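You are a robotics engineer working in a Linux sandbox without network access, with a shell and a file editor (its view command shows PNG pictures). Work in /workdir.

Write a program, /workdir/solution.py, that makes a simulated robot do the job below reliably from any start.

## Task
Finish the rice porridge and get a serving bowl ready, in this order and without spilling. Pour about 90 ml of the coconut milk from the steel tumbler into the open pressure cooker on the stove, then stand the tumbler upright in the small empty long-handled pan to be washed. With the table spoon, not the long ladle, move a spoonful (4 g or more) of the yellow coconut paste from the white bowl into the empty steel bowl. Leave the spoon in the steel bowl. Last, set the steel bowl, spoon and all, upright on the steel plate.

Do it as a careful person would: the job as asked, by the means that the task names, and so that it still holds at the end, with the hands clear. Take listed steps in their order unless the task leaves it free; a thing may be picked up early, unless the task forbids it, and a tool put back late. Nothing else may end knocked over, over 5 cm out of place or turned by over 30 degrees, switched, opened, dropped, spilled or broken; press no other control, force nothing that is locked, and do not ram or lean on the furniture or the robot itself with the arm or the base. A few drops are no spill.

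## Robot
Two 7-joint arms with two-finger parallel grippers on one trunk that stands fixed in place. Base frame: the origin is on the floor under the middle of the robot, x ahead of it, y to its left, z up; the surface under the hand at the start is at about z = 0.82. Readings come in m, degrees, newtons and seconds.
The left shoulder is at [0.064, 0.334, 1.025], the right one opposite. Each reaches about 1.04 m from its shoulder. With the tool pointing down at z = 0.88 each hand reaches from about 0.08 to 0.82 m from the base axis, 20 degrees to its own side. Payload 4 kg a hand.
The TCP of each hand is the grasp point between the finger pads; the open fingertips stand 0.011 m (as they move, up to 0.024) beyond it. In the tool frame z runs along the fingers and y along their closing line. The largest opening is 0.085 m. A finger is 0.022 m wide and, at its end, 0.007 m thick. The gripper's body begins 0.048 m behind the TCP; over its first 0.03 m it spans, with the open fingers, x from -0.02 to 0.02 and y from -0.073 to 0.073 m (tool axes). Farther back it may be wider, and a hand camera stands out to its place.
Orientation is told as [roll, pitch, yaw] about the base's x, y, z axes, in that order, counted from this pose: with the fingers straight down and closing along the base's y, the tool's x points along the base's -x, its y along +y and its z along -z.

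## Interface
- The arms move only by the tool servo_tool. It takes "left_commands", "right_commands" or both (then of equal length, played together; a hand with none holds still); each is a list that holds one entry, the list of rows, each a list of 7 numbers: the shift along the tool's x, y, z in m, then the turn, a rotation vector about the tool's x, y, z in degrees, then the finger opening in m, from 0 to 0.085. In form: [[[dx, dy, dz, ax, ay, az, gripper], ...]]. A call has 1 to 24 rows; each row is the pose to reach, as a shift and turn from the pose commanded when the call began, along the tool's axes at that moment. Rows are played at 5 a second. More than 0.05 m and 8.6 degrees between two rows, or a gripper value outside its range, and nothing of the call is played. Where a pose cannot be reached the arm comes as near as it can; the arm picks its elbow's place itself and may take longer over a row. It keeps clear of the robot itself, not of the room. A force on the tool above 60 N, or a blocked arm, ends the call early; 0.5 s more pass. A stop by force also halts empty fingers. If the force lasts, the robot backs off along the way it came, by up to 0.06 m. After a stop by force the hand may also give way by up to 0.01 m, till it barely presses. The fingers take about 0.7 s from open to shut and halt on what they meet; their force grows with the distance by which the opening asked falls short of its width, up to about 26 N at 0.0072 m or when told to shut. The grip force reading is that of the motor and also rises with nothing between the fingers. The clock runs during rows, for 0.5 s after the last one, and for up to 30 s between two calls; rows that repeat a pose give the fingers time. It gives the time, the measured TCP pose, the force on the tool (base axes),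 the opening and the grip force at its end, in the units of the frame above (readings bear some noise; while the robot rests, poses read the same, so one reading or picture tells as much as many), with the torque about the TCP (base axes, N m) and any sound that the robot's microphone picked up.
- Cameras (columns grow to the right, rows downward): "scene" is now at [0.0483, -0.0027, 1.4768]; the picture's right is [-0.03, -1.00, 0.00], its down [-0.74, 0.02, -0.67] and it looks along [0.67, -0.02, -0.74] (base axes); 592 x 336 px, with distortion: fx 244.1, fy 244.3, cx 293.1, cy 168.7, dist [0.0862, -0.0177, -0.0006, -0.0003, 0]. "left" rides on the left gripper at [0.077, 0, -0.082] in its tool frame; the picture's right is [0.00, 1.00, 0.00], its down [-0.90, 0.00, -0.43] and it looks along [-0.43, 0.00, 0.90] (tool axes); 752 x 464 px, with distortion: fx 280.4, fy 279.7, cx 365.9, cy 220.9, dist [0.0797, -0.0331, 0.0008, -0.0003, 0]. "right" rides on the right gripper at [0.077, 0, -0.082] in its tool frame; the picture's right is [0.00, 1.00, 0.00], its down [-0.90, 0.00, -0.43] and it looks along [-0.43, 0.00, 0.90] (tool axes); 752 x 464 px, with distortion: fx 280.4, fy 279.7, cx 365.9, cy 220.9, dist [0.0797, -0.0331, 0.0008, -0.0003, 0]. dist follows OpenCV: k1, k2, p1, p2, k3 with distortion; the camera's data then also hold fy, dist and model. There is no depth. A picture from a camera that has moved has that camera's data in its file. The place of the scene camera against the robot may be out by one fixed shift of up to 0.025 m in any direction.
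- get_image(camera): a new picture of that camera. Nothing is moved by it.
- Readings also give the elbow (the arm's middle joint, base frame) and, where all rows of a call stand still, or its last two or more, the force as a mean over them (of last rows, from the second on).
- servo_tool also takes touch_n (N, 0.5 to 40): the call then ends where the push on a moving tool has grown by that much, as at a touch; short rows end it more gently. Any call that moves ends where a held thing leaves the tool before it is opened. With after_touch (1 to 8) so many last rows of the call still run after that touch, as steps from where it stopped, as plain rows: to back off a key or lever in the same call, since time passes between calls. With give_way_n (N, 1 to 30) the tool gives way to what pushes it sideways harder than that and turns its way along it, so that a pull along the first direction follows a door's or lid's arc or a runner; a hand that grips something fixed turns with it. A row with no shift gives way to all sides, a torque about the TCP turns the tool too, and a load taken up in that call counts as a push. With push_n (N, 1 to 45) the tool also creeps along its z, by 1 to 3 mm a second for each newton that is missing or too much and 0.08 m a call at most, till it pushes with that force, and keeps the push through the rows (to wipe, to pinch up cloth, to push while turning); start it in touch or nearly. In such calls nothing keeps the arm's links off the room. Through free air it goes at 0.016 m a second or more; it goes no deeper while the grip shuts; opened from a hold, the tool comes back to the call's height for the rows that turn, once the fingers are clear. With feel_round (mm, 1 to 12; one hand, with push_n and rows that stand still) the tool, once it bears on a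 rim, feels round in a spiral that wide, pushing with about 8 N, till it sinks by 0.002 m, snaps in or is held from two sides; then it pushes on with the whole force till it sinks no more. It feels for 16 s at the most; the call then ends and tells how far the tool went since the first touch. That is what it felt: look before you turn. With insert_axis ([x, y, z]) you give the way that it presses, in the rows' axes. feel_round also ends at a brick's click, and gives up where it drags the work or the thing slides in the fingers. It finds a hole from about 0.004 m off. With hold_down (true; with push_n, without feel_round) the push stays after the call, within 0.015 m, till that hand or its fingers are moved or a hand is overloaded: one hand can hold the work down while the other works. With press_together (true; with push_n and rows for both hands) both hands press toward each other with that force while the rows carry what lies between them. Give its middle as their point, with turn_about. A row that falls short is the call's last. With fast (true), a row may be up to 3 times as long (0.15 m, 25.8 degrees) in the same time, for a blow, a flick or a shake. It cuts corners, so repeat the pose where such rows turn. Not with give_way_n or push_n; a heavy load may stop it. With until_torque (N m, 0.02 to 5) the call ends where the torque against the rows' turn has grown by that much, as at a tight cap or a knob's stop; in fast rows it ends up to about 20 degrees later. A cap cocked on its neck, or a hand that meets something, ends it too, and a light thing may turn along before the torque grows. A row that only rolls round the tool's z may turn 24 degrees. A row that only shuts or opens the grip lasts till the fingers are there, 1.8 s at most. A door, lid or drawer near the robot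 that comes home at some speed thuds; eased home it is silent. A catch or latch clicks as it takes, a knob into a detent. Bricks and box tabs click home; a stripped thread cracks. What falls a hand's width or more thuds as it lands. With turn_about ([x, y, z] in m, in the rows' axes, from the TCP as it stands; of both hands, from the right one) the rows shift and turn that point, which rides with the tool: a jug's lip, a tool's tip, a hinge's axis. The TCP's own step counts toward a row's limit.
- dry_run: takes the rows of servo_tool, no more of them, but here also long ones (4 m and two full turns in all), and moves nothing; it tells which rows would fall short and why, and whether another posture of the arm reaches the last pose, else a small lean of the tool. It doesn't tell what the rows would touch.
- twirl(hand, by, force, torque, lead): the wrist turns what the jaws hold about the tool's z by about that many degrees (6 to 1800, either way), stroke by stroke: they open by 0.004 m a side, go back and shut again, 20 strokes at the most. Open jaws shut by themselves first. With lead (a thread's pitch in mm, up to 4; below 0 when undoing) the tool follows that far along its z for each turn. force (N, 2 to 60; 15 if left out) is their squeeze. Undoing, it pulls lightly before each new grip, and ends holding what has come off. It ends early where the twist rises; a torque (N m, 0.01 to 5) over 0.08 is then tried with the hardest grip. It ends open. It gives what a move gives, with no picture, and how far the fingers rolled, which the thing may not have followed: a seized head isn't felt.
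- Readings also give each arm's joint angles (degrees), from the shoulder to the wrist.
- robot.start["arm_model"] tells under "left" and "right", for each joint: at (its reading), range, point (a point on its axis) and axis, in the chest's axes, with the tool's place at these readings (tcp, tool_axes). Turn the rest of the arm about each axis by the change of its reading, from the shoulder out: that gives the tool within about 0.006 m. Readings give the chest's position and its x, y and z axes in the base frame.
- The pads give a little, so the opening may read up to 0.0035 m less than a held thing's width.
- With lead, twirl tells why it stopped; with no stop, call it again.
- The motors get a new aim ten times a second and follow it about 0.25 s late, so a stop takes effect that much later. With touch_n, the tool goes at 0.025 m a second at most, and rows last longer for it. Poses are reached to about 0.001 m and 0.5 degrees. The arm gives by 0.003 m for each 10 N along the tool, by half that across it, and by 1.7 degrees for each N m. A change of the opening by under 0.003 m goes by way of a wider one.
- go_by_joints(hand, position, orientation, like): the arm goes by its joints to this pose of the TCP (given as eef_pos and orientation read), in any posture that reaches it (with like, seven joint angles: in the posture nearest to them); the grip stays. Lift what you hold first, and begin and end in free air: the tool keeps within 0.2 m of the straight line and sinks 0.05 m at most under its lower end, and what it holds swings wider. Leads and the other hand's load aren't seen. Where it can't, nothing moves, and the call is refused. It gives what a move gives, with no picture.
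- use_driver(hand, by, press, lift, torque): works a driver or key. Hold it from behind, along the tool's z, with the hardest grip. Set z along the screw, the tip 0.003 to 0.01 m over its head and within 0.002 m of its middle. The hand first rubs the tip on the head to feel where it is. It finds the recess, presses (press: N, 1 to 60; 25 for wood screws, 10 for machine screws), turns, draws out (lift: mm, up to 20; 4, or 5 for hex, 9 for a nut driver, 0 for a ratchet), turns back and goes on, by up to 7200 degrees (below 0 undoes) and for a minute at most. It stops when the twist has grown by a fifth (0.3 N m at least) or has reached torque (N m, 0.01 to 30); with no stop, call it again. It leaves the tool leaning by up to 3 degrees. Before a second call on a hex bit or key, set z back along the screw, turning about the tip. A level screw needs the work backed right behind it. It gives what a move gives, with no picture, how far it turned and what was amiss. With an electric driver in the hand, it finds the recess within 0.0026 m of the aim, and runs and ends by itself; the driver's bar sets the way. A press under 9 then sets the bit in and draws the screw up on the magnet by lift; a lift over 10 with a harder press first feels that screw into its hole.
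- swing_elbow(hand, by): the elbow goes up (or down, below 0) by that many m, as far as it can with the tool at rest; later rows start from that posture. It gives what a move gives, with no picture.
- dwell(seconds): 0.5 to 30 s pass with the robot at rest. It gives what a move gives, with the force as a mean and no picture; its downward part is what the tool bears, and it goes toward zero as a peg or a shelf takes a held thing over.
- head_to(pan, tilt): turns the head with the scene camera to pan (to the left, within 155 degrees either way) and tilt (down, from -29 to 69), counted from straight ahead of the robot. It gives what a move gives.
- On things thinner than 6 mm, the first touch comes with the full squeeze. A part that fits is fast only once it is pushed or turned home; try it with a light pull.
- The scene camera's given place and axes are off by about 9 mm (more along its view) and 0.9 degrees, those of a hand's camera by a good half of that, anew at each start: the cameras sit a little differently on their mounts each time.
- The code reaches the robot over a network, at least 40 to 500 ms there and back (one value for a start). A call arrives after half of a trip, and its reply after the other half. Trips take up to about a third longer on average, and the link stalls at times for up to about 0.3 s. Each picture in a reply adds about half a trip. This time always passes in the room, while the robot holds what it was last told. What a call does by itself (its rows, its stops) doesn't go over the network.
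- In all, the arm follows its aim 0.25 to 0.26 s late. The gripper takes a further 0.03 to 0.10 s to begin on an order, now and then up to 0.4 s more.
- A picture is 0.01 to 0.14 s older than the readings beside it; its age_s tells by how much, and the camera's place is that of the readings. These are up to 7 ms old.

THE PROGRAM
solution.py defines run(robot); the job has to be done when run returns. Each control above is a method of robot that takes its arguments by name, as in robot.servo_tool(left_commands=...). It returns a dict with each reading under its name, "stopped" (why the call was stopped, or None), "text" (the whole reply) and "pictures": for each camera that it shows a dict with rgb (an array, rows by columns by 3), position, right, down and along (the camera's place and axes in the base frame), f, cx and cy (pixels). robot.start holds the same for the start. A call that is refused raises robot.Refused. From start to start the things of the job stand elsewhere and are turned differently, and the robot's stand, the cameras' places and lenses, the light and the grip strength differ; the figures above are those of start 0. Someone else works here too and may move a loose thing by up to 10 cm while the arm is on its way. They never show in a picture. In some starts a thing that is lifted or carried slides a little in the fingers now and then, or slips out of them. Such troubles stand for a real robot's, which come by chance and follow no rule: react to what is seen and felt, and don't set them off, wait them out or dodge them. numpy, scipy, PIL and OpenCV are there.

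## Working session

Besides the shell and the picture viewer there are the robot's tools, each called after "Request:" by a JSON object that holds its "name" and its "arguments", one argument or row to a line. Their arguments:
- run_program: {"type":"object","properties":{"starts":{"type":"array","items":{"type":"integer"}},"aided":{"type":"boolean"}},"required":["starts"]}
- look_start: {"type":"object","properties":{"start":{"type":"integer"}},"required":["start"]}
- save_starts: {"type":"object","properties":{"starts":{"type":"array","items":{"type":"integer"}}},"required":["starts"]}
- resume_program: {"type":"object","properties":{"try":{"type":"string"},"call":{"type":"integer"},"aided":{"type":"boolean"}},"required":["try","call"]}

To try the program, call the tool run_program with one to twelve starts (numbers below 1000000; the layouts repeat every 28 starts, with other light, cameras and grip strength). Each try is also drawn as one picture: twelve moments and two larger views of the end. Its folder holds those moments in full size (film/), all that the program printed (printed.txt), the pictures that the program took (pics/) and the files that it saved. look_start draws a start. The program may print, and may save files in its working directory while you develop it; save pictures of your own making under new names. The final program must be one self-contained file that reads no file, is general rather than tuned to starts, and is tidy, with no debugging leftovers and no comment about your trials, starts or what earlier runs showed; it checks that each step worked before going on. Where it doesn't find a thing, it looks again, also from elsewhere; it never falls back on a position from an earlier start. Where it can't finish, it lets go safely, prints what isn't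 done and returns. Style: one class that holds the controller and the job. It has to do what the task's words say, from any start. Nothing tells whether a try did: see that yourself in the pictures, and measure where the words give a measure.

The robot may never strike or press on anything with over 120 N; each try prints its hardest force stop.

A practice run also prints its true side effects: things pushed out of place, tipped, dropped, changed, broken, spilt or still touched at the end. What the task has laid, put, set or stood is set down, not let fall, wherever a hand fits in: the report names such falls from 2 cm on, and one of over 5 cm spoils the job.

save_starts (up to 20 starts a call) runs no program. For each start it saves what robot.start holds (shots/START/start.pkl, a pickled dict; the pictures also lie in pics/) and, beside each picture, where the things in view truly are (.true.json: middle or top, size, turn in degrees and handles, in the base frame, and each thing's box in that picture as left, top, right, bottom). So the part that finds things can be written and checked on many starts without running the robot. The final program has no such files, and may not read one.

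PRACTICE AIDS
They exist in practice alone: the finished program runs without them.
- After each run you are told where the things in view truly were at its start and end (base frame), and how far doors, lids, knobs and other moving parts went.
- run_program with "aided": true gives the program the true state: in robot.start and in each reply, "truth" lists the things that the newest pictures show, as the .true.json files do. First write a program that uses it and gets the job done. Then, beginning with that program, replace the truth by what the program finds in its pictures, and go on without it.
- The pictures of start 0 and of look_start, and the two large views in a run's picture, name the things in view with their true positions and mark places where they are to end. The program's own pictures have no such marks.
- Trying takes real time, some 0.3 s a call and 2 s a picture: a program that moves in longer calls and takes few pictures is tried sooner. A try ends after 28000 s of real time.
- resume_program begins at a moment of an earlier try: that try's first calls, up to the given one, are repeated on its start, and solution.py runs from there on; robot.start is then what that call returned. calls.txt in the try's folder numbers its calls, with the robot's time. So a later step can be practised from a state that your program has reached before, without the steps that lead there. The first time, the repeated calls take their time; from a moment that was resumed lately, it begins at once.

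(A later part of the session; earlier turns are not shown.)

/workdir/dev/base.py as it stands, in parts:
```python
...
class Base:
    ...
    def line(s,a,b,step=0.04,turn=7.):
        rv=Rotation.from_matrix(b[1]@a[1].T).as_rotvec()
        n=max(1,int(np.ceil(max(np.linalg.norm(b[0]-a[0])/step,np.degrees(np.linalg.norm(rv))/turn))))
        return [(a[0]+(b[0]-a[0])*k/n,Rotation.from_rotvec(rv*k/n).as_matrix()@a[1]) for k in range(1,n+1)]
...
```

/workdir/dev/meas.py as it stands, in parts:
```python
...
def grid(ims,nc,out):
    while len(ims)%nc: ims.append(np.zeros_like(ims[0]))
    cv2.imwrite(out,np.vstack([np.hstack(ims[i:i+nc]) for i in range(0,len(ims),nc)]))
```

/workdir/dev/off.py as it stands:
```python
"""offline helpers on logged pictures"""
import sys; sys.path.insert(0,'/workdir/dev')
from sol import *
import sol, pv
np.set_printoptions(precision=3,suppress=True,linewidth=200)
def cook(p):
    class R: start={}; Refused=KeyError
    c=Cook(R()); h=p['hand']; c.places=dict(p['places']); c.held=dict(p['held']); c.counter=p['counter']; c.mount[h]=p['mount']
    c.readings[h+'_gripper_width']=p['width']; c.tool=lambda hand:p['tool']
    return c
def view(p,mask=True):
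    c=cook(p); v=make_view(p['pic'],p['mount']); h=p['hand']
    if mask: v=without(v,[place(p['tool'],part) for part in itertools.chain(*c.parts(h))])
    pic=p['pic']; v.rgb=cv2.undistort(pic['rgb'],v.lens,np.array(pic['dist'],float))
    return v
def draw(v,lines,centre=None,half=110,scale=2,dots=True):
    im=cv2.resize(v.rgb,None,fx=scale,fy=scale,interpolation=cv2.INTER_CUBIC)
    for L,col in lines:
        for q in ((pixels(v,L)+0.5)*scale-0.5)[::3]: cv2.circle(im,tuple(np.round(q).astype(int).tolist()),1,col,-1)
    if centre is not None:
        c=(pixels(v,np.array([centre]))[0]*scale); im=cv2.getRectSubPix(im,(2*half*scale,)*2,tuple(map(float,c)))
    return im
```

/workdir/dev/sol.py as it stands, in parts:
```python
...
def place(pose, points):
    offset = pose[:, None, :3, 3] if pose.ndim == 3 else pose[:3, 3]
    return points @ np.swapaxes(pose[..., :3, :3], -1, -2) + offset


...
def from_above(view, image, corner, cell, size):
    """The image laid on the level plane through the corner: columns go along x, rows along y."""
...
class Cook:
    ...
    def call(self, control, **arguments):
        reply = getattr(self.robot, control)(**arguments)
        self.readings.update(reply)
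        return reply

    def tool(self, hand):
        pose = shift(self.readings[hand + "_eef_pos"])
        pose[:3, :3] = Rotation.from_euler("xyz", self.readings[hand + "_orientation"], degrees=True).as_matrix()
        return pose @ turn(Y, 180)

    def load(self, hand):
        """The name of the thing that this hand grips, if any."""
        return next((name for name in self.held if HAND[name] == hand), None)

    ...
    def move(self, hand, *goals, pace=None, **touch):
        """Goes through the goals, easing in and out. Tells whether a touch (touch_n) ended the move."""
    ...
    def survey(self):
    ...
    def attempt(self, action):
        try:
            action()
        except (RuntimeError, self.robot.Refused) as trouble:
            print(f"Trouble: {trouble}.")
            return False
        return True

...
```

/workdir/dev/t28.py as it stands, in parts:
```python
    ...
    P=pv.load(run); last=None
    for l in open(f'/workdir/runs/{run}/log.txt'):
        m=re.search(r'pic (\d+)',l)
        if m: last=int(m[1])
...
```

Request:
{"name": "run_program", "arguments": {
  "starts": [20,21,22,23,24,25,26,27]
}}

```text
start 20: the program ran to its end; ended at 328 s after 176 calls; force stops 0; side effects: none; picture: runs/026_start20/film.png
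truly, at the start (base frame, m): tumbler of coconut milk middle [0.661, 0.046, 0.866], turned 167.0 degrees; pressure cooker middle [0.843, 0.008, 1.003], turned -90.0 degrees; milk pan middle [0.615, -0.396, 0.869], turned -99.0 degrees; spoon middle [0.345, 0.118, 0.829], turned 82.0 degrees; white bowl of coconut paste middle [0.468, -0.045, 0.85], turned -79.0 degrees; steel bowl middle [0.445, 0.382, 0.845], turned -129.0 degrees; steel plate top [0.366, -0.283, 0.821], turned -98.0 degrees; steel plate middle [0.366, -0.283, 0.83], turned -98.0 degrees; ladle middle [0.368, -0.677, 0.825], turned -89.0 degrees; right burner knob middle [0.716, -0.341, 0.873], turned to 0.0 degrees (shut 0.0, open 180.0)
truly, at the end (base frame, m): tumbler of coconut milk middle [0.633, -0.322, 0.871], turned 104.0 degrees; pressure cooker middle [0.843, 0.008, 1.003], turned -90.0 degrees; milk pan middle [0.615, -0.396, 0.869], turned -99.0 degrees; spoon middle [0.374, -0.229, 0.87], turned -99.0 degrees; white bowl of coconut paste middle [0.468, -0.045, 0.85], turned -79.0 degrees; steel bowl middle [0.366, -0.284, 0.849], turned 54.0 degrees; steel plate top [0.366, -0.283, 0.821], turned -98.0 degrees; ladle middle [0.368, -0.677, 0.825], turned -89.0 degrees; onion middle [0.48, -0.93, 0.859], turned -90.0 degrees; top left drawer unit drawer middle [0.514, 0.737, 0.708], slid to 0.0 (shut 0.0, open 0.475); right burner knob middle [0.716, -0.341, 0.873], turned to 0.0 degrees (shut 0.0, open 180.0); garlic bulb middle [0.51, -1.0, 0.846], turned -50.0 degrees
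truly, parts that move: right burner knob turns from 0 (shut) to 180 (open) degrees: 0 at the start, 0 to 0 on the way, 0 at the end; top left drawer unit drawer slides from 0 (shut) to 475 (open) mm: 0 at the start, 0 to 0 on the way, 0 at the end; left burner knob turns from 0 (shut) to 180 (open) degrees: 0 at the start, 0 to 0 on the way, 0 at the end; lighter button slides from 0 (shut) to 14 (open) mm: -0 at the start, -0 to -0 on the way, -0 at the end; right pot cupboard door turns from 0 (shut) to 108 (open) degrees: 0 at the start, 0 to 0 on the way, 0 at the end; left pot cupboard door turns from 0 (shut) to 108 (open) degrees: 0 at the start, 0 to 0 on the way, 0 at the end; left store cupboard door turns from 0 (shut) to 108 (open) degrees: 0 at the start, 0 to 0 on the way, 0 at the end
Poured 94 ml of coconut milk.
Moved about 13 g of coconut paste.
The job is done.

start 21: the program ran to its end; ended at 344 s after 157 calls; force stops 0; side effects: none; picture: runs/026_start21/film.png
truly, at the start (base frame, m): tumbler of coconut milk middle [0.693, 0.061, 0.866], turned -37.0 degrees; pressure cooker middle [0.893, 0.008, 1.003], turned -90.0 degrees; milk pan middle [0.666, -0.436, 0.869], turned -82.0 degrees; spoon middle [0.387, 0.228, 0.829], turned 75.0 degrees; white bowl of coconut paste middle [0.533, 0.069, 0.85], turned -75.0 degrees; steel bowl middle [0.584, 0.456, 0.845], turned -50.0 degrees; steel plate top [0.42, -0.241, 0.821], turned -105.0 degrees; steel plate middle [0.42, -0.241, 0.83], turned -105.0 degrees; right burner knob middle [0.766, -0.341, 0.873], turned to 0.0 degrees (shut 0.0, open 180.0); lighter button middle [0.817, -0.182, 0.916], slid to -0.0 (shut 0.0, open 0.014); ladle middle [0.418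, -0.677, 0.825], turned -89.0 degrees
truly, at the end (base frame, m): tumbler of coconut milk middle [0.655, -0.358, 0.871], turned -88.0 degrees; pressure cooker middle [0.893, 0.008, 1.003], turned -90.0 degrees; milk pan middle [0.667, -0.436, 0.869], turned -82.0 degrees; spoon middle [0.37, -0.225, 0.87], turned -19.0 degrees; white bowl of coconut paste middle [0.533, 0.069, 0.85], turned -75.0 degrees; steel bowl middle [0.421, -0.243, 0.849], turned -161.0 degrees; steel plate top [0.42, -0.241, 0.821], turned -105.0 degrees; ladle middle [0.418, -0.677, 0.825], turned -89.0 degrees; onion middle [0.53, -0.93, 0.859], turned -90.0 degrees; top left drawer unit drawer middle [0.564, 0.737, 0.708], slid to 0.0 (shut 0.0, open 0.475); garlic bulb middle [0.56, -1.0, 0.846], turned -50.0 degrees
truly, parts that move: right burner knob turns from 0 (shut) to 180 (open) degrees: 0 at the start, 0 to 0 on the way, 0 at the end; lighter button slides from 0 (shut) to 14 (open) mm: -0 at the start, -0 to -0 on the way, -0 at the end; top left drawer unit drawer slides from 0 (shut) to 475 (open) mm: 0 at the start, 0 to 0 on the way, 0 at the end; left burner knob turns from 0 (shut) to 180 (open) degrees: 0 at the start, 0 to 0 on the way, 0 at the end; left pot cupboard door turns from 0 (shut) to 108 (open) degrees: 0 at the start, 0 to 0 on the way, 0 at the end; right pot cupboard door turns from 0 (shut) to 108 (open) degrees: 0 at the start, 0 to 0 on the way, 0 at the end; second left drawer unit drawer slides from 0 (shut) to 475 (open) mm: 0 at the start, 0 to 0 on the way, 0 at the end; left store cupboard door turns from 0 (shut) to 108 (open) degrees: 0 at the start, 0 to 0 on the way, 0 at the end
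Poured 89 ml of coconut milk.
Moved about 14 g of coconut paste.
The job is done.

start 22: the program ran to its end; ended at 364 s after 160 calls; force stops 0; side effects: none; picture: runs/026_start22/film.png
truly, at the start (base frame, m): tumbler of coconut milk middle [0.659, -0.076, 0.866], turned 143.0 degrees; pressure cooker middle [0.843, 0.008, 1.003], turned -90.0 degrees; milk pan middle [0.623, -0.385, 0.869], turned -95.0 degrees; spoon middle [0.335, 0.09, 0.829], turned 140.0 degrees; white bowl of coconut paste middle [0.55, 0.079, 0.85], turned 172.0 degrees; steel bowl middle [0.486, 0.399, 0.845], turned 168.0 degrees; steel plate top [0.389, -0.197, 0.821], turned -95.0 degrees; steel plate middle [0.389, -0.197, 0.83], turned -95.0 degrees; ladle middle [0.368, -0.677, 0.825], turned -89.0 degrees; right burner knob middle [0.716, -0.341, 0.873], turned to 0.0 degrees (shut 0.0, open 180.0)
truly, at the end (base frame, m): tumbler of coconut milk middle [0.635, -0.309, 0.871], turned 98.0 degrees; pressure cooker middle [0.843, 0.008, 1.003], turned -90.0 degrees; milk pan middle [0.623, -0.385, 0.869], turned -95.0 degrees; spoon middle [0.388, -0.143, 0.87], turned -89.0 degrees; white bowl of coconut paste middle [0.55, 0.079, 0.85], turned 172.0 degrees; steel bowl middle [0.389, -0.197, 0.849], turned 0.0 degrees; steel plate top [0.389, -0.197, 0.821], turned -95.0 degrees; ladle middle [0.368, -0.677, 0.825], turned -89.0 degrees; onion middle [0.48, -0.93, 0.859], turned -90.0 degrees; top left drawer unit drawer middle [0.514, 0.737, 0.708], slid to 0.0 (shut 0.0, open 0.475); right burner knob middle [0.716, -0.341, 0.873], turned to 0.0 degrees (shut 0.0, open 180.0); garlic bulb middle [0.51, -1.0, 0.846], turned -50.0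 degrees
truly, parts that move: right burner knob turns from 0 (shut) to 180 (open) degrees: 0 at the start, 0 to 0 on the way, 0 at the end; top left drawer unit drawer slides from 0 (shut) to 475 (open) mm: 0 at the start, 0 to 0 on the way, 0 at the end; left burner knob turns from 0 (shut) to 180 (open) degrees: 0 at the start, 0 to 0 on the way, 0 at the end; lighter button slides from 0 (shut) to 14 (open) mm: -0 at the start, -0 to -0 on the way, -0 at the end; right pot cupboard door turns from 0 (shut) to 108 (open) degrees: 0 at the start, 0 to 0 on the way, 0 at the end; left pot cupboard door turns from 0 (shut) to 108 (open) degrees: 0 at the start, 0 to 0 on the way, 0 at the end; left store cupboard door turns from 0 (shut) to 108 (open) degrees: 0 at the start, 0 to 0 on the way, 0 at the end
Poured 96 ml of coconut milk.
Moved about 14 g of coconut paste.
The job is done.

start 23: the program ran to its end; ended at 306 s after 157 calls; force stops 0; side effects: none; picture: runs/026_start23/film.png
truly, at the start (base frame, m): tumbler of coconut milk middle [0.601, -0.037, 0.866], turned 55.0 degrees; pressure cooker middle [0.843, 0.008, 1.003], turned -90.0 degrees; milk pan middle [0.562, -0.556, 0.869], turned -94.0 degrees; spoon middle [0.362, 0.098, 0.829], turned -134.0 degrees; white bowl of coconut paste middle [0.54, 0.1, 0.85], turned -90.0 degrees; steel bowl middle [0.498, 0.418, 0.845], turned -73.0 degrees; steel plate top [0.43, -0.231, 0.821], turned 74.0 degrees; steel plate middle [0.43, -0.231, 0.83], turned 74.0 degrees; ladle middle [0.368, -0.677, 0.825], turned -89.0 degrees; right burner knob middle [0.716, -0.341, 0.873], turned to 0.0 degrees (shut 0.0, open 180.0)
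truly, at the end (base frame, m): tumbler of coconut milk middle [0.572, -0.481, 0.871], turned -97.0 degrees; pressure cooker middle [0.843, 0.008, 1.003], turned -90.0 degrees; milk pan middle [0.562, -0.556, 0.869], turned -94.0 degrees; spoon middle [0.405, -0.185, 0.87], turned -61.0 degrees; white bowl of coconut paste middle [0.54, 0.1, 0.85], turned -90.0 degrees; steel bowl middle [0.43, -0.232, 0.849], turned -75.0 degrees; steel plate top [0.43, -0.231, 0.821], turned 74.0 degrees; ladle middle [0.368, -0.677, 0.825], turned -89.0 degrees; onion middle [0.48, -0.93, 0.859], turned -90.0 degrees; top left drawer unit drawer middle [0.514, 0.737, 0.708], slid to 0.0 (shut 0.0, open 0.475); right burner knob middle [0.716, -0.341, 0.873], turned to 0.0 degrees (shut 0.0, open 180.0); garlic bulb middle [0.51, -1.0, 0.846], turned -50.0 degrees
truly, parts that move: right burner knob turns from 0 (shut) to 180 (open) degrees: 0 at the start, 0 to 0 on the way, 0 at the end; top left drawer unit drawer slides from 0 (shut) to 475 (open) mm: 0 at the start, 0 to 0 on the way, 0 at the end; left burner knob turns from 0 (shut) to 180 (open) degrees: 0 at the start, 0 to 0 on the way, 0 at the end; lighter button slides from 0 (shut) to 14 (open) mm: -0 at the start, -0 to -0 on the way, -0 at the end; left pot cupboard door turns from 0 (shut) to 108 (open) degrees: 0 at the start, 0 to 0 on the way, 0 at the end; right pot cupboard door turns from 0 (shut) to 108 (open) degrees: 0 at the start, 0 to 0 on the way, 0 at the end; second left drawer unit drawer slides from 0 (shut) to 475 (open) mm: 0 at the start, 0 to 0 on the way, 0 at the end
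Poured 88 ml of coconut milk.
Moved about 19 g of coconut paste.
The job is done.

start 24: the program ran to its end; ended at 377 s after 158 calls; force stops 0; side effects: none; picture: runs/026_start24/film.png
truly, at the start (base frame, m): tumbler of coconut milk middle [0.653, -0.116, 0.866], turned -58.0 degrees; pressure cooker middle [0.893, 0.008, 1.003], turned -90.0 degrees; milk pan middle [0.493, -0.363, 0.869], turned -175.0 degrees; spoon middle [0.351, 0.143, 0.829], turned 90.0 degrees; white bowl of coconut paste middle [0.559, 0.273, 0.85], turned -75.0 degrees; steel bowl middle [0.442, 0.493, 0.845], turned -36.0 degrees; steel plate top [0.45, -0.14, 0.821], turned -90.0 degrees; steel plate middle [0.45, -0.14, 0.83], turned -90.0 degrees; ladle middle [0.418, -0.677, 0.825], turned -89.0 degrees
truly, at the end (base frame, m): tumbler of coconut milk middle [0.571, -0.358, 0.871], turned 130.0 degrees; pressure cooker middle [0.893, 0.008, 1.003], turned -90.0 degrees; milk pan middle [0.493, -0.363, 0.869], turned -175.0 degrees; spoon middle [0.436, -0.095, 0.868], turned -79.0 degrees; white bowl of coconut paste middle [0.559, 0.273, 0.85], turned -75.0 degrees; steel bowl middle [0.446, -0.142, 0.849], turned 145.0 degrees; steel plate top [0.45, -0.14, 0.821], turned -90.0 degrees; ladle middle [0.418, -0.677, 0.825], turned -89.0 degrees; onion middle [0.53, -0.93, 0.859], turned -90.0 degrees; top left drawer unit drawer middle [0.564, 0.737, 0.708], slid to 0.0 (shut 0.0, open 0.475); garlic bulb middle [0.56, -1.0, 0.846], turned -50.0 degrees
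truly, parts that move: top left drawer unit drawer slides from 0 (shut) to 475 (open) mm: 0 at the start, 0 to 0 on the way, 0 at the end; left burner knob turns from 0 (shut) to 180 (open) degrees: 0 at the start, 0 to 0 on the way, 0 at the end; right burner knob turns from 0 (shut) to 180 (open) degrees: 0 at the start, 0 to 0 on the way, 0 at the end; lighter button slides from 0 (shut) to 14 (open) mm: -0 at the start, -0 to -0 on the way, -0 at the end; right pot cupboard door turns from 0 (shut) to 108 (open) degrees: 0 at the start, 0 to 0 on the way, 0 at the end; left pot cupboard door turns from 0 (shut) to 108 (open) degrees: 0 at the start, 0 to 0 on the way, 0 at the end; second left drawer unit drawer slides from 0 (shut) to 475 (open) mm: 0 at the start, 0 to 0 on the way, 0 at the end
Poured 91 ml of coconut milk.
Moved about 14 g of coconut paste.
The job is done.

start 25: the program ran to its end; ended at 306 s after 147 calls; force stops 0; side effects: none; picture: runs/026_start25/film.png
truly, at the start (base frame, m): tumbler of coconut milk middle [0.664, 0.001, 0.866], turned -174.0 degrees; pressure cooker middle [0.843, 0.058, 1.003], turned -90.0 degrees; milk pan middle [0.587, -0.305, 0.869], turned -90.0 degrees; spoon middle [0.398, 0.293, 0.829], turned -4.0 degrees; white bowl of coconut paste middle [0.419, 0.158, 0.85], turned 179.0 degrees; steel bowl middle [0.527, 0.493, 0.845], turned -94.0 degrees; steel plate top [0.373, -0.171, 0.821], turned -14.0 degrees; steel plate middle [0.373, -0.171, 0.83], turned -14.0 degrees; ladle middle [0.368, -0.627, 0.825], turned -89.0 degrees; right burner knob middle [0.716, -0.291, 0.873], turned to 0.0 degrees (shut 0.0, open 180.0)
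truly, at the end (base frame, m): tumbler of coconut milk middle [0.593, -0.231, 0.871], turned 137.0 degrees; pressure cooker middle [0.843, 0.058, 1.003], turned -90.0 degrees; milk pan middle [0.587, -0.305, 0.869], turned -90.0 degrees; spoon middle [0.325, -0.151, 0.87], turned -25.0 degrees; white bowl of coconut paste middle [0.419, 0.158, 0.85], turned 179.0 degrees; steel bowl middle [0.374, -0.173, 0.849], turned 140.0 degrees; steel plate top [0.373, -0.171, 0.821], turned -14.0 degrees; ladle middle [0.368, -0.627, 0.825], turned -89.0 degrees; onion middle [0.48, -0.88, 0.859], turned -90.0 degrees; garlic bulb middle [0.51, -0.95, 0.846], turned -50.0 degrees; ginger root middle [0.41, -0.94, 0.834], turned -10.0 degrees; top left drawer unit drawer middle [0.514, 0.787, 0.708], slid to 0.0 (shut 0.0, open 0.475)
truly, parts that move: right burner knob turns from 0 (shut) to 180 (open) degrees: 0 at the start, 0 to 0 on the way, 0 at the end; top left drawer unit drawer slides from 0 (shut) to 475 (open) mm: 0 at the start, 0 to 0 on the way, 0 at the end; left burner knob turns from 0 (shut) to 180 (open) degrees: 0 at the start, 0 to 0 on the way, 0 at the end; lighter button slides from 0 (shut) to 14 (open) mm: -0 at the start, -0 to -0 on the way, -0 at the end; left pot cupboard door turns from 0 (shut) to 108 (open) degrees: 0 at the start, 0 to 0 on the way, 0 at the end; second left drawer unit drawer slides from 0 (shut) to 475 (open) mm: 0 at the start, 0 to 0 on the way, 0 at the end; right pot cupboard door turns from 0 (shut) to 108 (open) degrees: 0 at the start, 0 to 0 on the way, 0 at the end
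Poured 94 ml of coconut milk.
Moved about 9 g of coconut paste.
The job is done.

start 26: the program ran to its end; ended at 293 s after 153 calls; force stops 0; side effects: none; picture: runs/026_start26/film.png
truly, at the start (base frame, m): tumbler of coconut milk middle [0.633, -0.092, 0.866], turned -64.0 degrees; pressure cooker middle [0.843, 0.058, 1.003], turned -90.0 degrees; milk pan middle [0.587, -0.305, 0.869], turned -90.0 degrees; spoon middle [0.353, 0.105, 0.829], turned -159.0 degrees; white bowl of coconut paste middle [0.392, 0.307, 0.85], turned 14.0 degrees; steel bowl middle [0.524, 0.518, 0.845], turned 99.0 degrees; steel plate top [0.4, -0.09, 0.821], turned -90.0 degrees; ladle middle [0.368, -0.627, 0.825], turned -89.0 degrees; steel plate middle [0.4, -0.09, 0.83], turned -90.0 degrees; right burner knob middle [0.716, -0.291, 0.873], turned to 0.0 degrees (shut 0.0, open 180.0)
truly, at the end (base frame, m): tumbler of coconut milk middle [0.59, -0.227, 0.871], turned -94.0 degrees; pressure cooker middle [0.843, 0.058, 1.003], turned -90.0 degrees; milk pan middle [0.587, -0.305, 0.869], turned -90.0 degrees; spoon middle [0.445, -0.072, 0.869], turned -153.0 degrees; white bowl of coconut paste middle [0.392, 0.307, 0.85], turned 14.0 degrees; steel bowl middle [0.399, -0.09, 0.849], turned 4.0 degrees; steel plate top [0.4, -0.09, 0.821], turned -90.0 degrees; ladle middle [0.368, -0.627, 0.825], turned -89.0 degrees; onion middle [0.48, -0.88, 0.859], turned -90.0 degrees; garlic bulb middle [0.51, -0.95, 0.846], turned -50.0 degrees; ginger root middle [0.41, -0.94, 0.834], turned -10.0 degrees; top left drawer unit drawer middle [0.514, 0.787, 0.708], slid to 0.0 (shut 0.0, open 0.475)
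truly, parts that move: right burner knob turns from 0 (shut) to 180 (open) degrees: 0 at the start, 0 to 0 on the way, 0 at the end; top left drawer unit drawer slides from 0 (shut) to 475 (open) mm: 0 at the start, 0 to 0 on the way, 0 at the end; left burner knob turns from 0 (shut) to 180 (open) degrees: 0 at the start, 0 to 0 on the way, 0 at the end; lighter button slides from 0 (shut) to 14 (open) mm: -0 at the start, -0 to -0 on the way, -0 at the end; right pot cupboard door turns from 0 (shut) to 108 (open) degrees: 0 at the start, 0 to 0 on the way, 0 at the end; left pot cupboard door turns from 0 (shut) to 108 (open) degrees: 0 at the start, 0 to 0 on the way, 0 at the end; second left drawer unit drawer slides from 0 (shut) to 475 (open) mm: 0 at the start, 0 to 0 on the way, 0 at the end
Poured 94 ml of coconut milk.
Moved about 13 g of coconut paste.
The job is done.

start 27: the program ran to its end; ended at 332 s after 160 calls; force stops 0; side effects: none; picture: runs/026_start27/film.png
truly, at the start (base frame, m): tumbler of coconut milk middle [0.707, -0.263, 0.866], turned 117.0 degrees; pressure cooker middle [0.893, 0.008, 1.003], turned -90.0 degrees; milk pan middle [0.635, -0.509, 0.869], turned -79.0 degrees; spoon middle [0.404, 0.223, 0.829], turned 143.0 degrees; white bowl of coconut paste middle [0.538, 0.053, 0.85], turned -89.0 degrees; steel bowl middle [0.561, 0.484, 0.845], turned 108.0 degrees; steel plate top [0.499, -0.171, 0.821], turned 63.0 degrees; steel plate middle [0.499, -0.171, 0.83], turned 63.0 degrees; ladle middle [0.418, -0.677, 0.825], turned -89.0 degrees
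truly, at the end (base frame, m): tumbler of coconut milk middle [0.624, -0.436, 0.871], turned 87.0 degrees; pressure cooker middle [0.893, 0.008, 1.003], turned -90.0 degrees; milk pan middle [0.635, -0.509, 0.869], turned -79.0 degrees; spoon middle [0.447, -0.171, 0.87], turned 0.0 degrees; white bowl of coconut paste middle [0.538, 0.053, 0.85], turned -89.0 degrees; steel bowl middle [0.501, -0.171, 0.849], turned -4.0 degrees; steel plate top [0.499, -0.171, 0.821], turned 63.0 degrees; ladle middle [0.418, -0.677, 0.825], turned -89.0 degrees; onion middle [0.53, -0.93, 0.859], turned -90.0 degrees; top left drawer unit drawer middle [0.564, 0.737, 0.708], slid to 0.0 (shut 0.0, open 0.475); garlic bulb middle [0.56, -1.0, 0.846], turned -50.0 degrees
truly, parts that move: top left drawer unit drawer slides from 0 (shut) to 475 (open) mm: 0 at the start, 0 to 0 on the way, 0 at the end; left burner knob turns from 0 (shut) to 180 (open) degrees: 0 at the start, 0 to 0 on the way, 0 at the end; right burner knob turns from 0 (shut) to 180 (open) degrees: 0 at the start, 0 to 0 on the way, 0 at the end; lighter button slides from 0 (shut) to 14 (open) mm: -0 at the start, -0 to -0 on the way, -0 at the end; left pot cupboard door turns from 0 (shut) to 108 (open) degrees: 0 at the start, 0 to 0 on the way, 0 at the end; second left drawer unit drawer slides from 0 (shut) to 475 (open) mm: 0 at the start, 0 to 0 on the way, 0 at the end; right pot cupboard door turns from 0 (shut) to 108 (open) degrees: 0 at the start, 0 to 0 on the way, 0 at the end
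Poured 93 ml of coconut milk.
Moved about 16 g of coconut paste.
The job is done.
```

```bash
cd /workdir; diff <(grep -v 'self\.seen = ' dev/sol.py) solution.py && echo "final = dev"; ls runs/026_start20 runs/026_start20/film; ls runs/026_start20/pics | grep png | tr '\n' ' '; head -50 runs/026_start20/calls.txt | cut -c1-140 | tail -12; grep -l -i "thud\|sound" runs/026_*/calls.txt
```

```text
final = dev
runs/026_start20:
calls.txt
film
film.png
pics
printed.txt
solution.py

runs/026_start20/film:
00_0s.png
01_24s.png
02_41s.png
03_60s.png
04_87s.png
05_108s.png
06_144s.png
07_172s.png
08_204s.png
09_241s.png
10_288s.png
11_328s.png
000_left.png 000_right.png 000_scene.png 007_left.png 011_left.png 015_left.png 019_left.png 024_right.png 028_right.png 032_right.png 036_right.png 045_right.png 048_right.png 055_right.png 057_right.png 062_right.png 071_right.png 076_right.png 084_right.png 088_right.png 097_left.png 101_left.png 109_left.png 115_left.png 126_left.png 132_left.png 136_left.png 143_left.png 146_left.png 152_left.png 155_left.png 161_left.png 185_left.png 192_left.png 196_left.png 198_left.png 202_left.png 205_left.png 39 98.1 s servo_tool
40 99.4 s dwell
41 99.6 s get_image
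42 101.3 s dwell
43 101.5 s get_image
44 103.1 s dry_run
45 107.6 s servo_tool
46 108.9 s dwell
47 109.0 s get_image
48 112.7 s servo_tool
49 117.7 s servo_tool
50 123.4 s dwell
```

```bash
cd /workdir; cat > dev/ends.py <<'E'
"""python3 dev/ends.py 026 out starts...: per try the last picture of the right hand, the last of the left, and the scene at the end"""
import sys,glob,cv2,numpy as np
rows=[]
for s in sys.argv[3:]:
    d=f'/workdir/runs/{sys.argv[1]}_start{s}'
    R=sorted(glob.glob(d+'/pics/*_right.png')); L=sorted(glob.glob(d+'/pics/*_left.png')); F=sorted(glob.glob(d+'/film/*.png'))
    f=cv2.imread(F[-1]); h,w=f.shape[:2]; f=f[int(h*.2):int(h*.85),int(w*.15):int(w*.85)]
    ims=[cv2.imread(R[-2])[0:330,170:570],cv2.imread(L[-1])[0:330,140:620],f]
    ims=[cv2.resize(i,(int(i.shape[1]*270/i.shape[0]),270),interpolation=cv2.INTER_AREA if i.shape[0]>270 else cv2.INTER_CUBIC) for i in ims]
    r=np.hstack(ims); cv2.putText(r,str(s),(4,22),0,0.8,(0,255,255),2); rows.append(r)
cv2.imwrite(sys.argv[2],np.vstack(rows))
E
python3 dev/ends.py 026 out/a.png 20 21 22 23; python3 dev/ends.py 026 out/b.png 24 25 26 27
```

```text
(no output)
```

View /workdir/out/a.png

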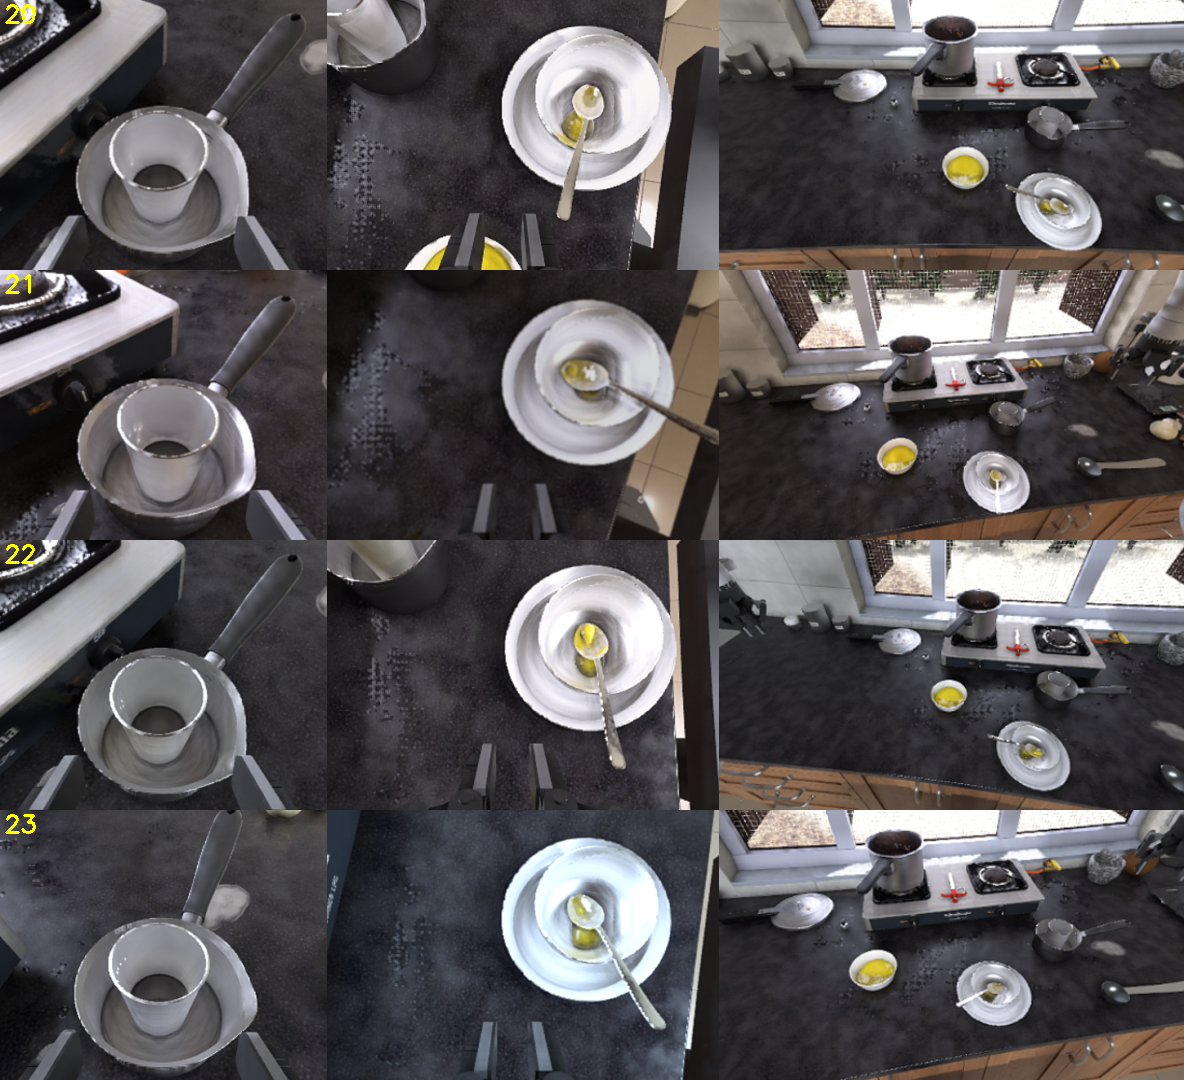

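View /workdir/out/b.png

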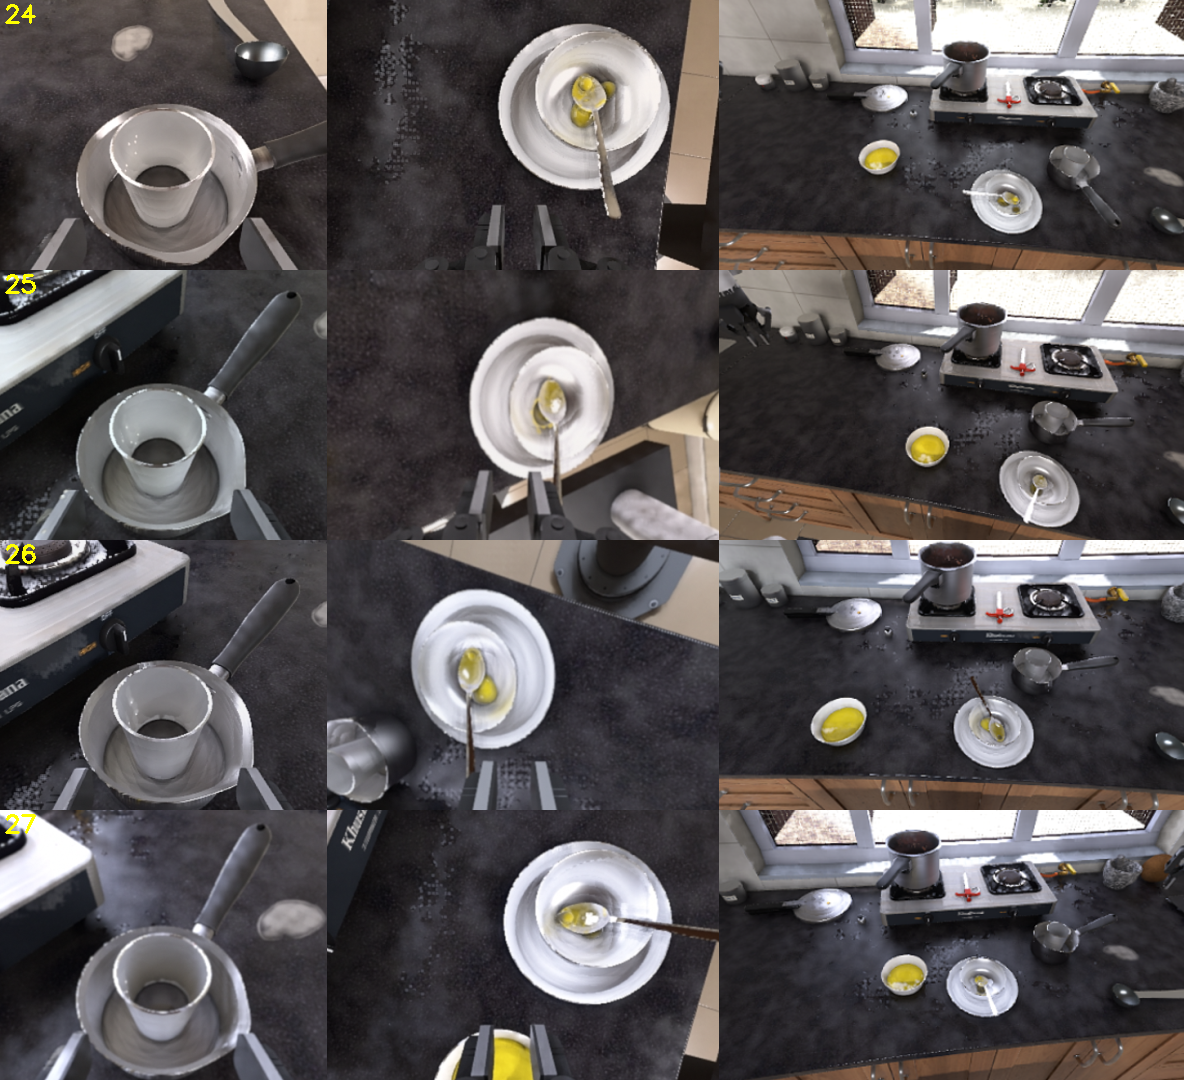

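```bash
cd /workdir; cat > dev/t30.py <<'E'
from off import *
import re
ims=[]
for run in ('023_start62','023_start68','024_start73','023_start8','024_start74','022_start57'):
    P=pv.load(run); last=None
    for l in open(f'/workdir/runs/{run}/log.txt'):
        m=re.search(r'pic (\d+)',l)
        if m: last=int(m[1])
        m=re.match(r'\s+paste ([\d.]+)',l)
        if m: k=last; g=float(m[1])
    v=view(P[k]); c=cook(P[k]); B=c.places['steel bowl']
    cell,half=0.0003,200
    top=from_above(v,v.rgb[...,0].astype(np.float32),place(B,np.array([-half*cell,-half*cell,0.01])),cell,(2*half,2*half))
    top=np.dstack([from_above(v,v.rgb[...,j].astype(np.float32),place(B,np.array([-half*cell,-half*cell,0.01])),cell,(2*half,2*half)) for j in range(3)]).astype(np.uint8).copy()
    for x in range(0,400,33): cv2.line(top,(int(round(x/33*33.33)),392),(int(round(x/33*33.33)),400),(255,0,0),1)
    cv2.putText(top,'%s %.1f g r=%.1f'%(run[4:],g,1000*(g/1.4e6)**(1/3)),(4,18),0,0.6,(255,0,0),2); ims.append(top)
pv.grid(ims,3,'/workdir/out/a.png')
E
cd dev && python3 t30.py; grep -l -i "paste\|dome" *.py | tr '\n' ' '
```

```text
drop.py inject2.py ksim.py log.py plan_test.py sol.py sol_v1.py sol_v2.py sol_v3.py sol_v4.py sol_v5.py sol_v6.py t30.py 
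```

View /workdir/out/a.png

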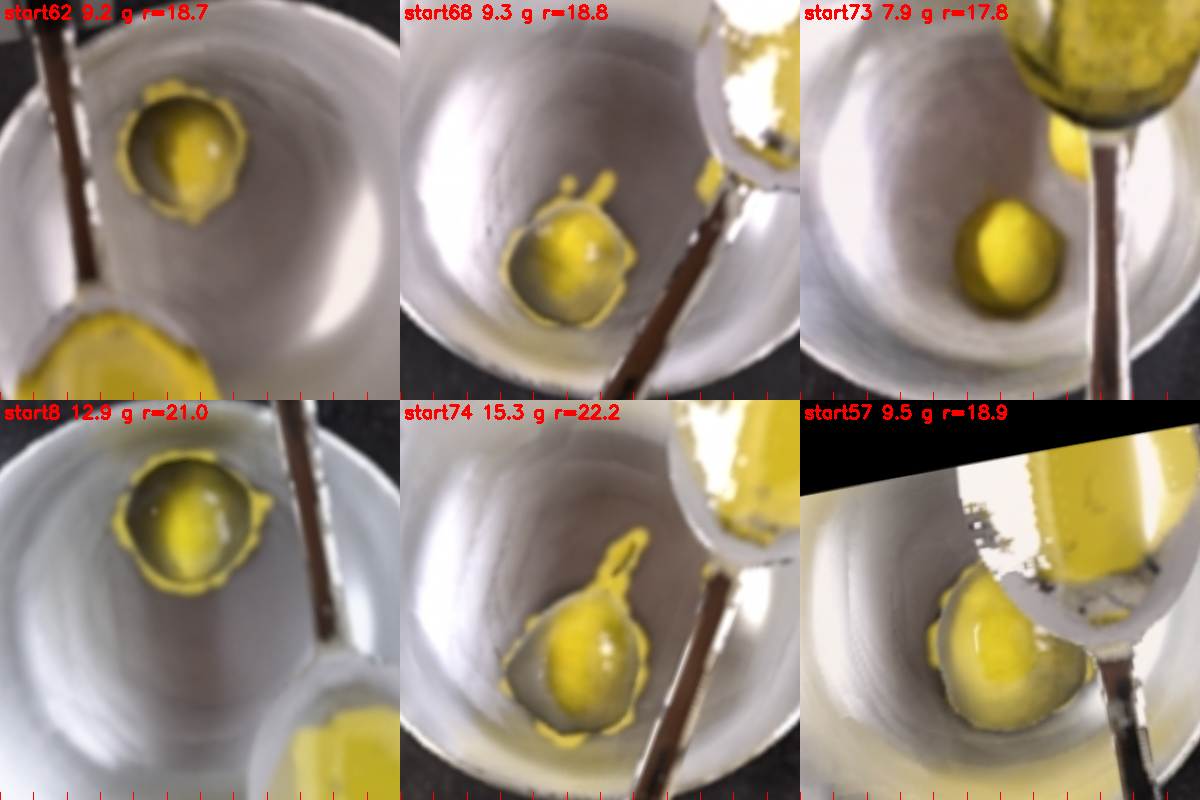

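```bash
cd /workdir; grep -il "weigh" runs/*/log.txt runs/*/printed.txt dev/*.py 2>/dev/null | head -20; echo; grep -h -i "weigh\|milk " runs/01[2-4]_*/log.txt 2>/dev/null | grep -o "weigh.*\|milk [0-9.]*" | tr '\n' ' ' | cut -c1-900; echo; grep -n "dwell" dev/e*.py | cut -c1-200 | head -20; ls runs | head -40 | tr '\n' ' '
```

```text
runs/011_start1/log.txt
runs/011_start2/log.txt
runs/011_start3/log.txt
runs/011_start4/log.txt
runs/011_start5/log.txt
runs/011_start6/log.txt
runs/002_start0/printed.txt
dev/e2.py
dev/e3.py
dev/e5.py
dev/e6.py
dev/e7.py
dev/log.py
dev/sol.py
dev/sol_v1.py
dev/sol_v2.py
dev/sol_v3.py
dev/sol_v4.py
dev/sol_v5.py
dev/sol_v6.py

milk  milk 150.6 milk 149.9 milk 54.7 milk 54.6 milk  milk 148.6 milk 147.8 milk 55.8 milk 57.0 milk  milk 150.5 milk 147.4 milk 59.7 milk 59.2 milk  milk 148.3 milk  milk 138.1 milk 138.2 milk 59.6 milk 58.5 milk  milk 152.6 milk 149.6 milk 62.7 milk 63.4 milk  milk 154.3 milk 156.6 milk 63.3 milk 64.5 milk  milk 152.1 milk 150.5 milk 59.8 milk 59.8 milk  milk 148.4 milk  milk  milk  milk  milk 150.6 milk 150.7 milk 162.2 milk 70.6 milk 62.2 milk  milk 147.3 milk 147.3 milk 150.3 milk 56.1 milk 53.9 milk  milk 152.0 milk 151.3 milk 148.2 milk 64.4 milk 62.6 milk  milk 150.6 milk 149.9 milk 145.2 milk 54.7 milk 55.3 milk  milk 149.9 milk 150.7 milk  milk 151.4 milk 149.2 milk 150.0 milk 56.8 milk 55.9 milk  milk 150.5 milk 148.9 milk 156.6 milk 57.2 milk 56.6 

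dev/e1.py:36:        print(b.note(robot.dwell(seconds=10))['text'])
dev/e2.py:11:        r=b.note(robot.dwell(seconds=30)); print(n,r['right_mean force'],r['right_ft_torque'],r['right_gripper_width'],r['right_grasp_force'])
dev/e3.py:13:        r=b.note(robot.dwell(seconds=30)); print('  W',n,r['right_mean force'],r['right_gripper_width'],r['right_grasp_force'],*b.err(h))
dev/e3.py:31:        tum(f'p{th}'); b.shot('left',f'l{th}'); b.note(robot.dwell(seconds=5)); weigh(th); b.shot(h,f'q{th}')
dev/e4.py:6:    def still(): b.note(robot.dwell(seconds=0.6))
dev/e4.py:20:    r=b.note(robot.dwell(seconds=30)); print(r['left_mean force'])
dev/e5.py:6:    def still(): b.note(robot.dwell(seconds=0.6))
dev/e5.py:13:        print('  W',n,np.mean([b.note(robot.dwell(seconds=30))['left_mean force'] for _ in range(2)],0))
dev/e5.py:43:        go(s,0.01,0.85,a); b.note(robot.dwell(seconds=3)); sp(f'u{i+2}','left','right')
dev/e6.py:6:    def still(): b.note(robot.dwell(seconds=0.6))
dev/e6.py:13:        print('  W',n,[b.note(robot.dwell(seconds=30))['left_mean force'][2] for _ in range(k)])
dev/e6.py:59:        go(s,0.01,0.85,40,step=0.02,turn=6); go(s,0.005,0.85,78,step=0.02,turn=6); b.note(robot.dwell(seconds=3))
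dev/e7.py:6:    def still(): b.note(robot.dwell(seconds=0.6))
dev/e7.py:13:        print('  W',n,[b.note(robot.dwell(seconds=30))['left_mean force'][2] for _ in range(k)])
dev/e7.py:54:        go(s,0.0,0.85,40,step=0.02,turn=6); go(s,-0.015,0.85,78,step=0.02,turn=6); b.note(robot.dwell(seconds=3))
dev/e8.py:9:            c.call('dwell',seconds=0.6)
002_start0 003_start0 004_start0 005_start0 006_start0 007_start0 008_start0 009_start0 009_start1 009_start10 009_start11 009_start2 009_start3 009_start4 009_start5 009_start6 009_start7 009_start8 009_start9 010_start0 011_start1 011_start2 011_start3 011_start4 011_start5 011_start6 012_start1 012_start10 012_start11 012_start12 012_start13 012_start7 012_start8 012_start9 013_start0 014_start12 014_start14 014_start15 014_start4 014_start8 
```

```bash
cd /workdir; for r in 005 006 007 008; do echo "# $r"; grep "  W" runs/${r}_start0/printed.txt | cut -c1-160; done; for s in 1 2 3 4 5 6; do echo "# 011_$s $(grep -o 'weigh.*\|milk [0-9.]\+' runs/011_start$s/log.txt | tr '\n' ' ')"; done
```

```text
# 005
# 006
  W spoon [ 0.01   0.015 -0.44 ]
  W loaded [-0.035 -0.005 -0.46 ]
  W after [ 0.     0.005 -0.455]
# 007
  W b [-0.94, -0.93, -0.93]
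# 008
  W d [-1.27, -1.27, -1.27, -1.28]
# 011_1 milk 149.8 weigh -2.210 milk 147.5 milk 60.8 weigh -1.335 milk 59.7 
# 011_2 milk 154.6 weigh -2.215 milk 159.2 milk 64.7 weigh -1.375 milk 64.2 
# 011_3 milk 147.6 weigh -2.220 milk 157.1 milk 59.2 weigh -1.355 milk 58.9 
# 011_4 milk 150.5 weigh -2.235 milk 149.6 milk 63.1 weigh -1.390 milk 63.2 
# 011_5 milk 150.4 weigh -2.210 milk 150.4 milk 59.4 weigh -1.340 milk 60.0 
# 011_6 milk 153.9 weigh -2.240 milk 158.3 milk 66.7 weigh -1.390 milk 66.7 
```

```bash
cd /workdir; cp solution.py dev/final_v6.py; cat > dev/weigh.py <<'E'


# ---- experiment: weighs the spoon loaded and emptied, in the same pose
class Inj(Dev):
    def weigh(s,what):
        s.call('dwell',seconds=2)
        w=[s.call('dwell',seconds=30)['left_mean force'][2] for _ in range(6)]; print('W',what,w,'%.4f'%np.mean(w)); return np.mean(w)
    def approach(s,hand,name,plans,looks=1):
        path=super().approach(hand,name,plans,looks)
        if name=='steel bowl': s.at=s.tool(hand); s.w0=s.weigh('loaded')
        return path
    def paste_in_bowl(s,v):
        g=super().paste_in_bowl(v); s.move('left',s.at); w=s.weigh('emptied'); print('weighed %.1f g, seen %.1f g'%((w-s.w0)/9.81*1000,g)); return g
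def run(robot):
    c=Inj(robot)
    try: c.survey(); c.attempt(c.move_paste)
    finally: pickle.dump(_P,open('pics.pkl','wb'))
E
cat dev/sol.py dev/log.py dev/weigh.py > solution.py; python3 -m py_compile solution.py
```

```text
(no output)
```

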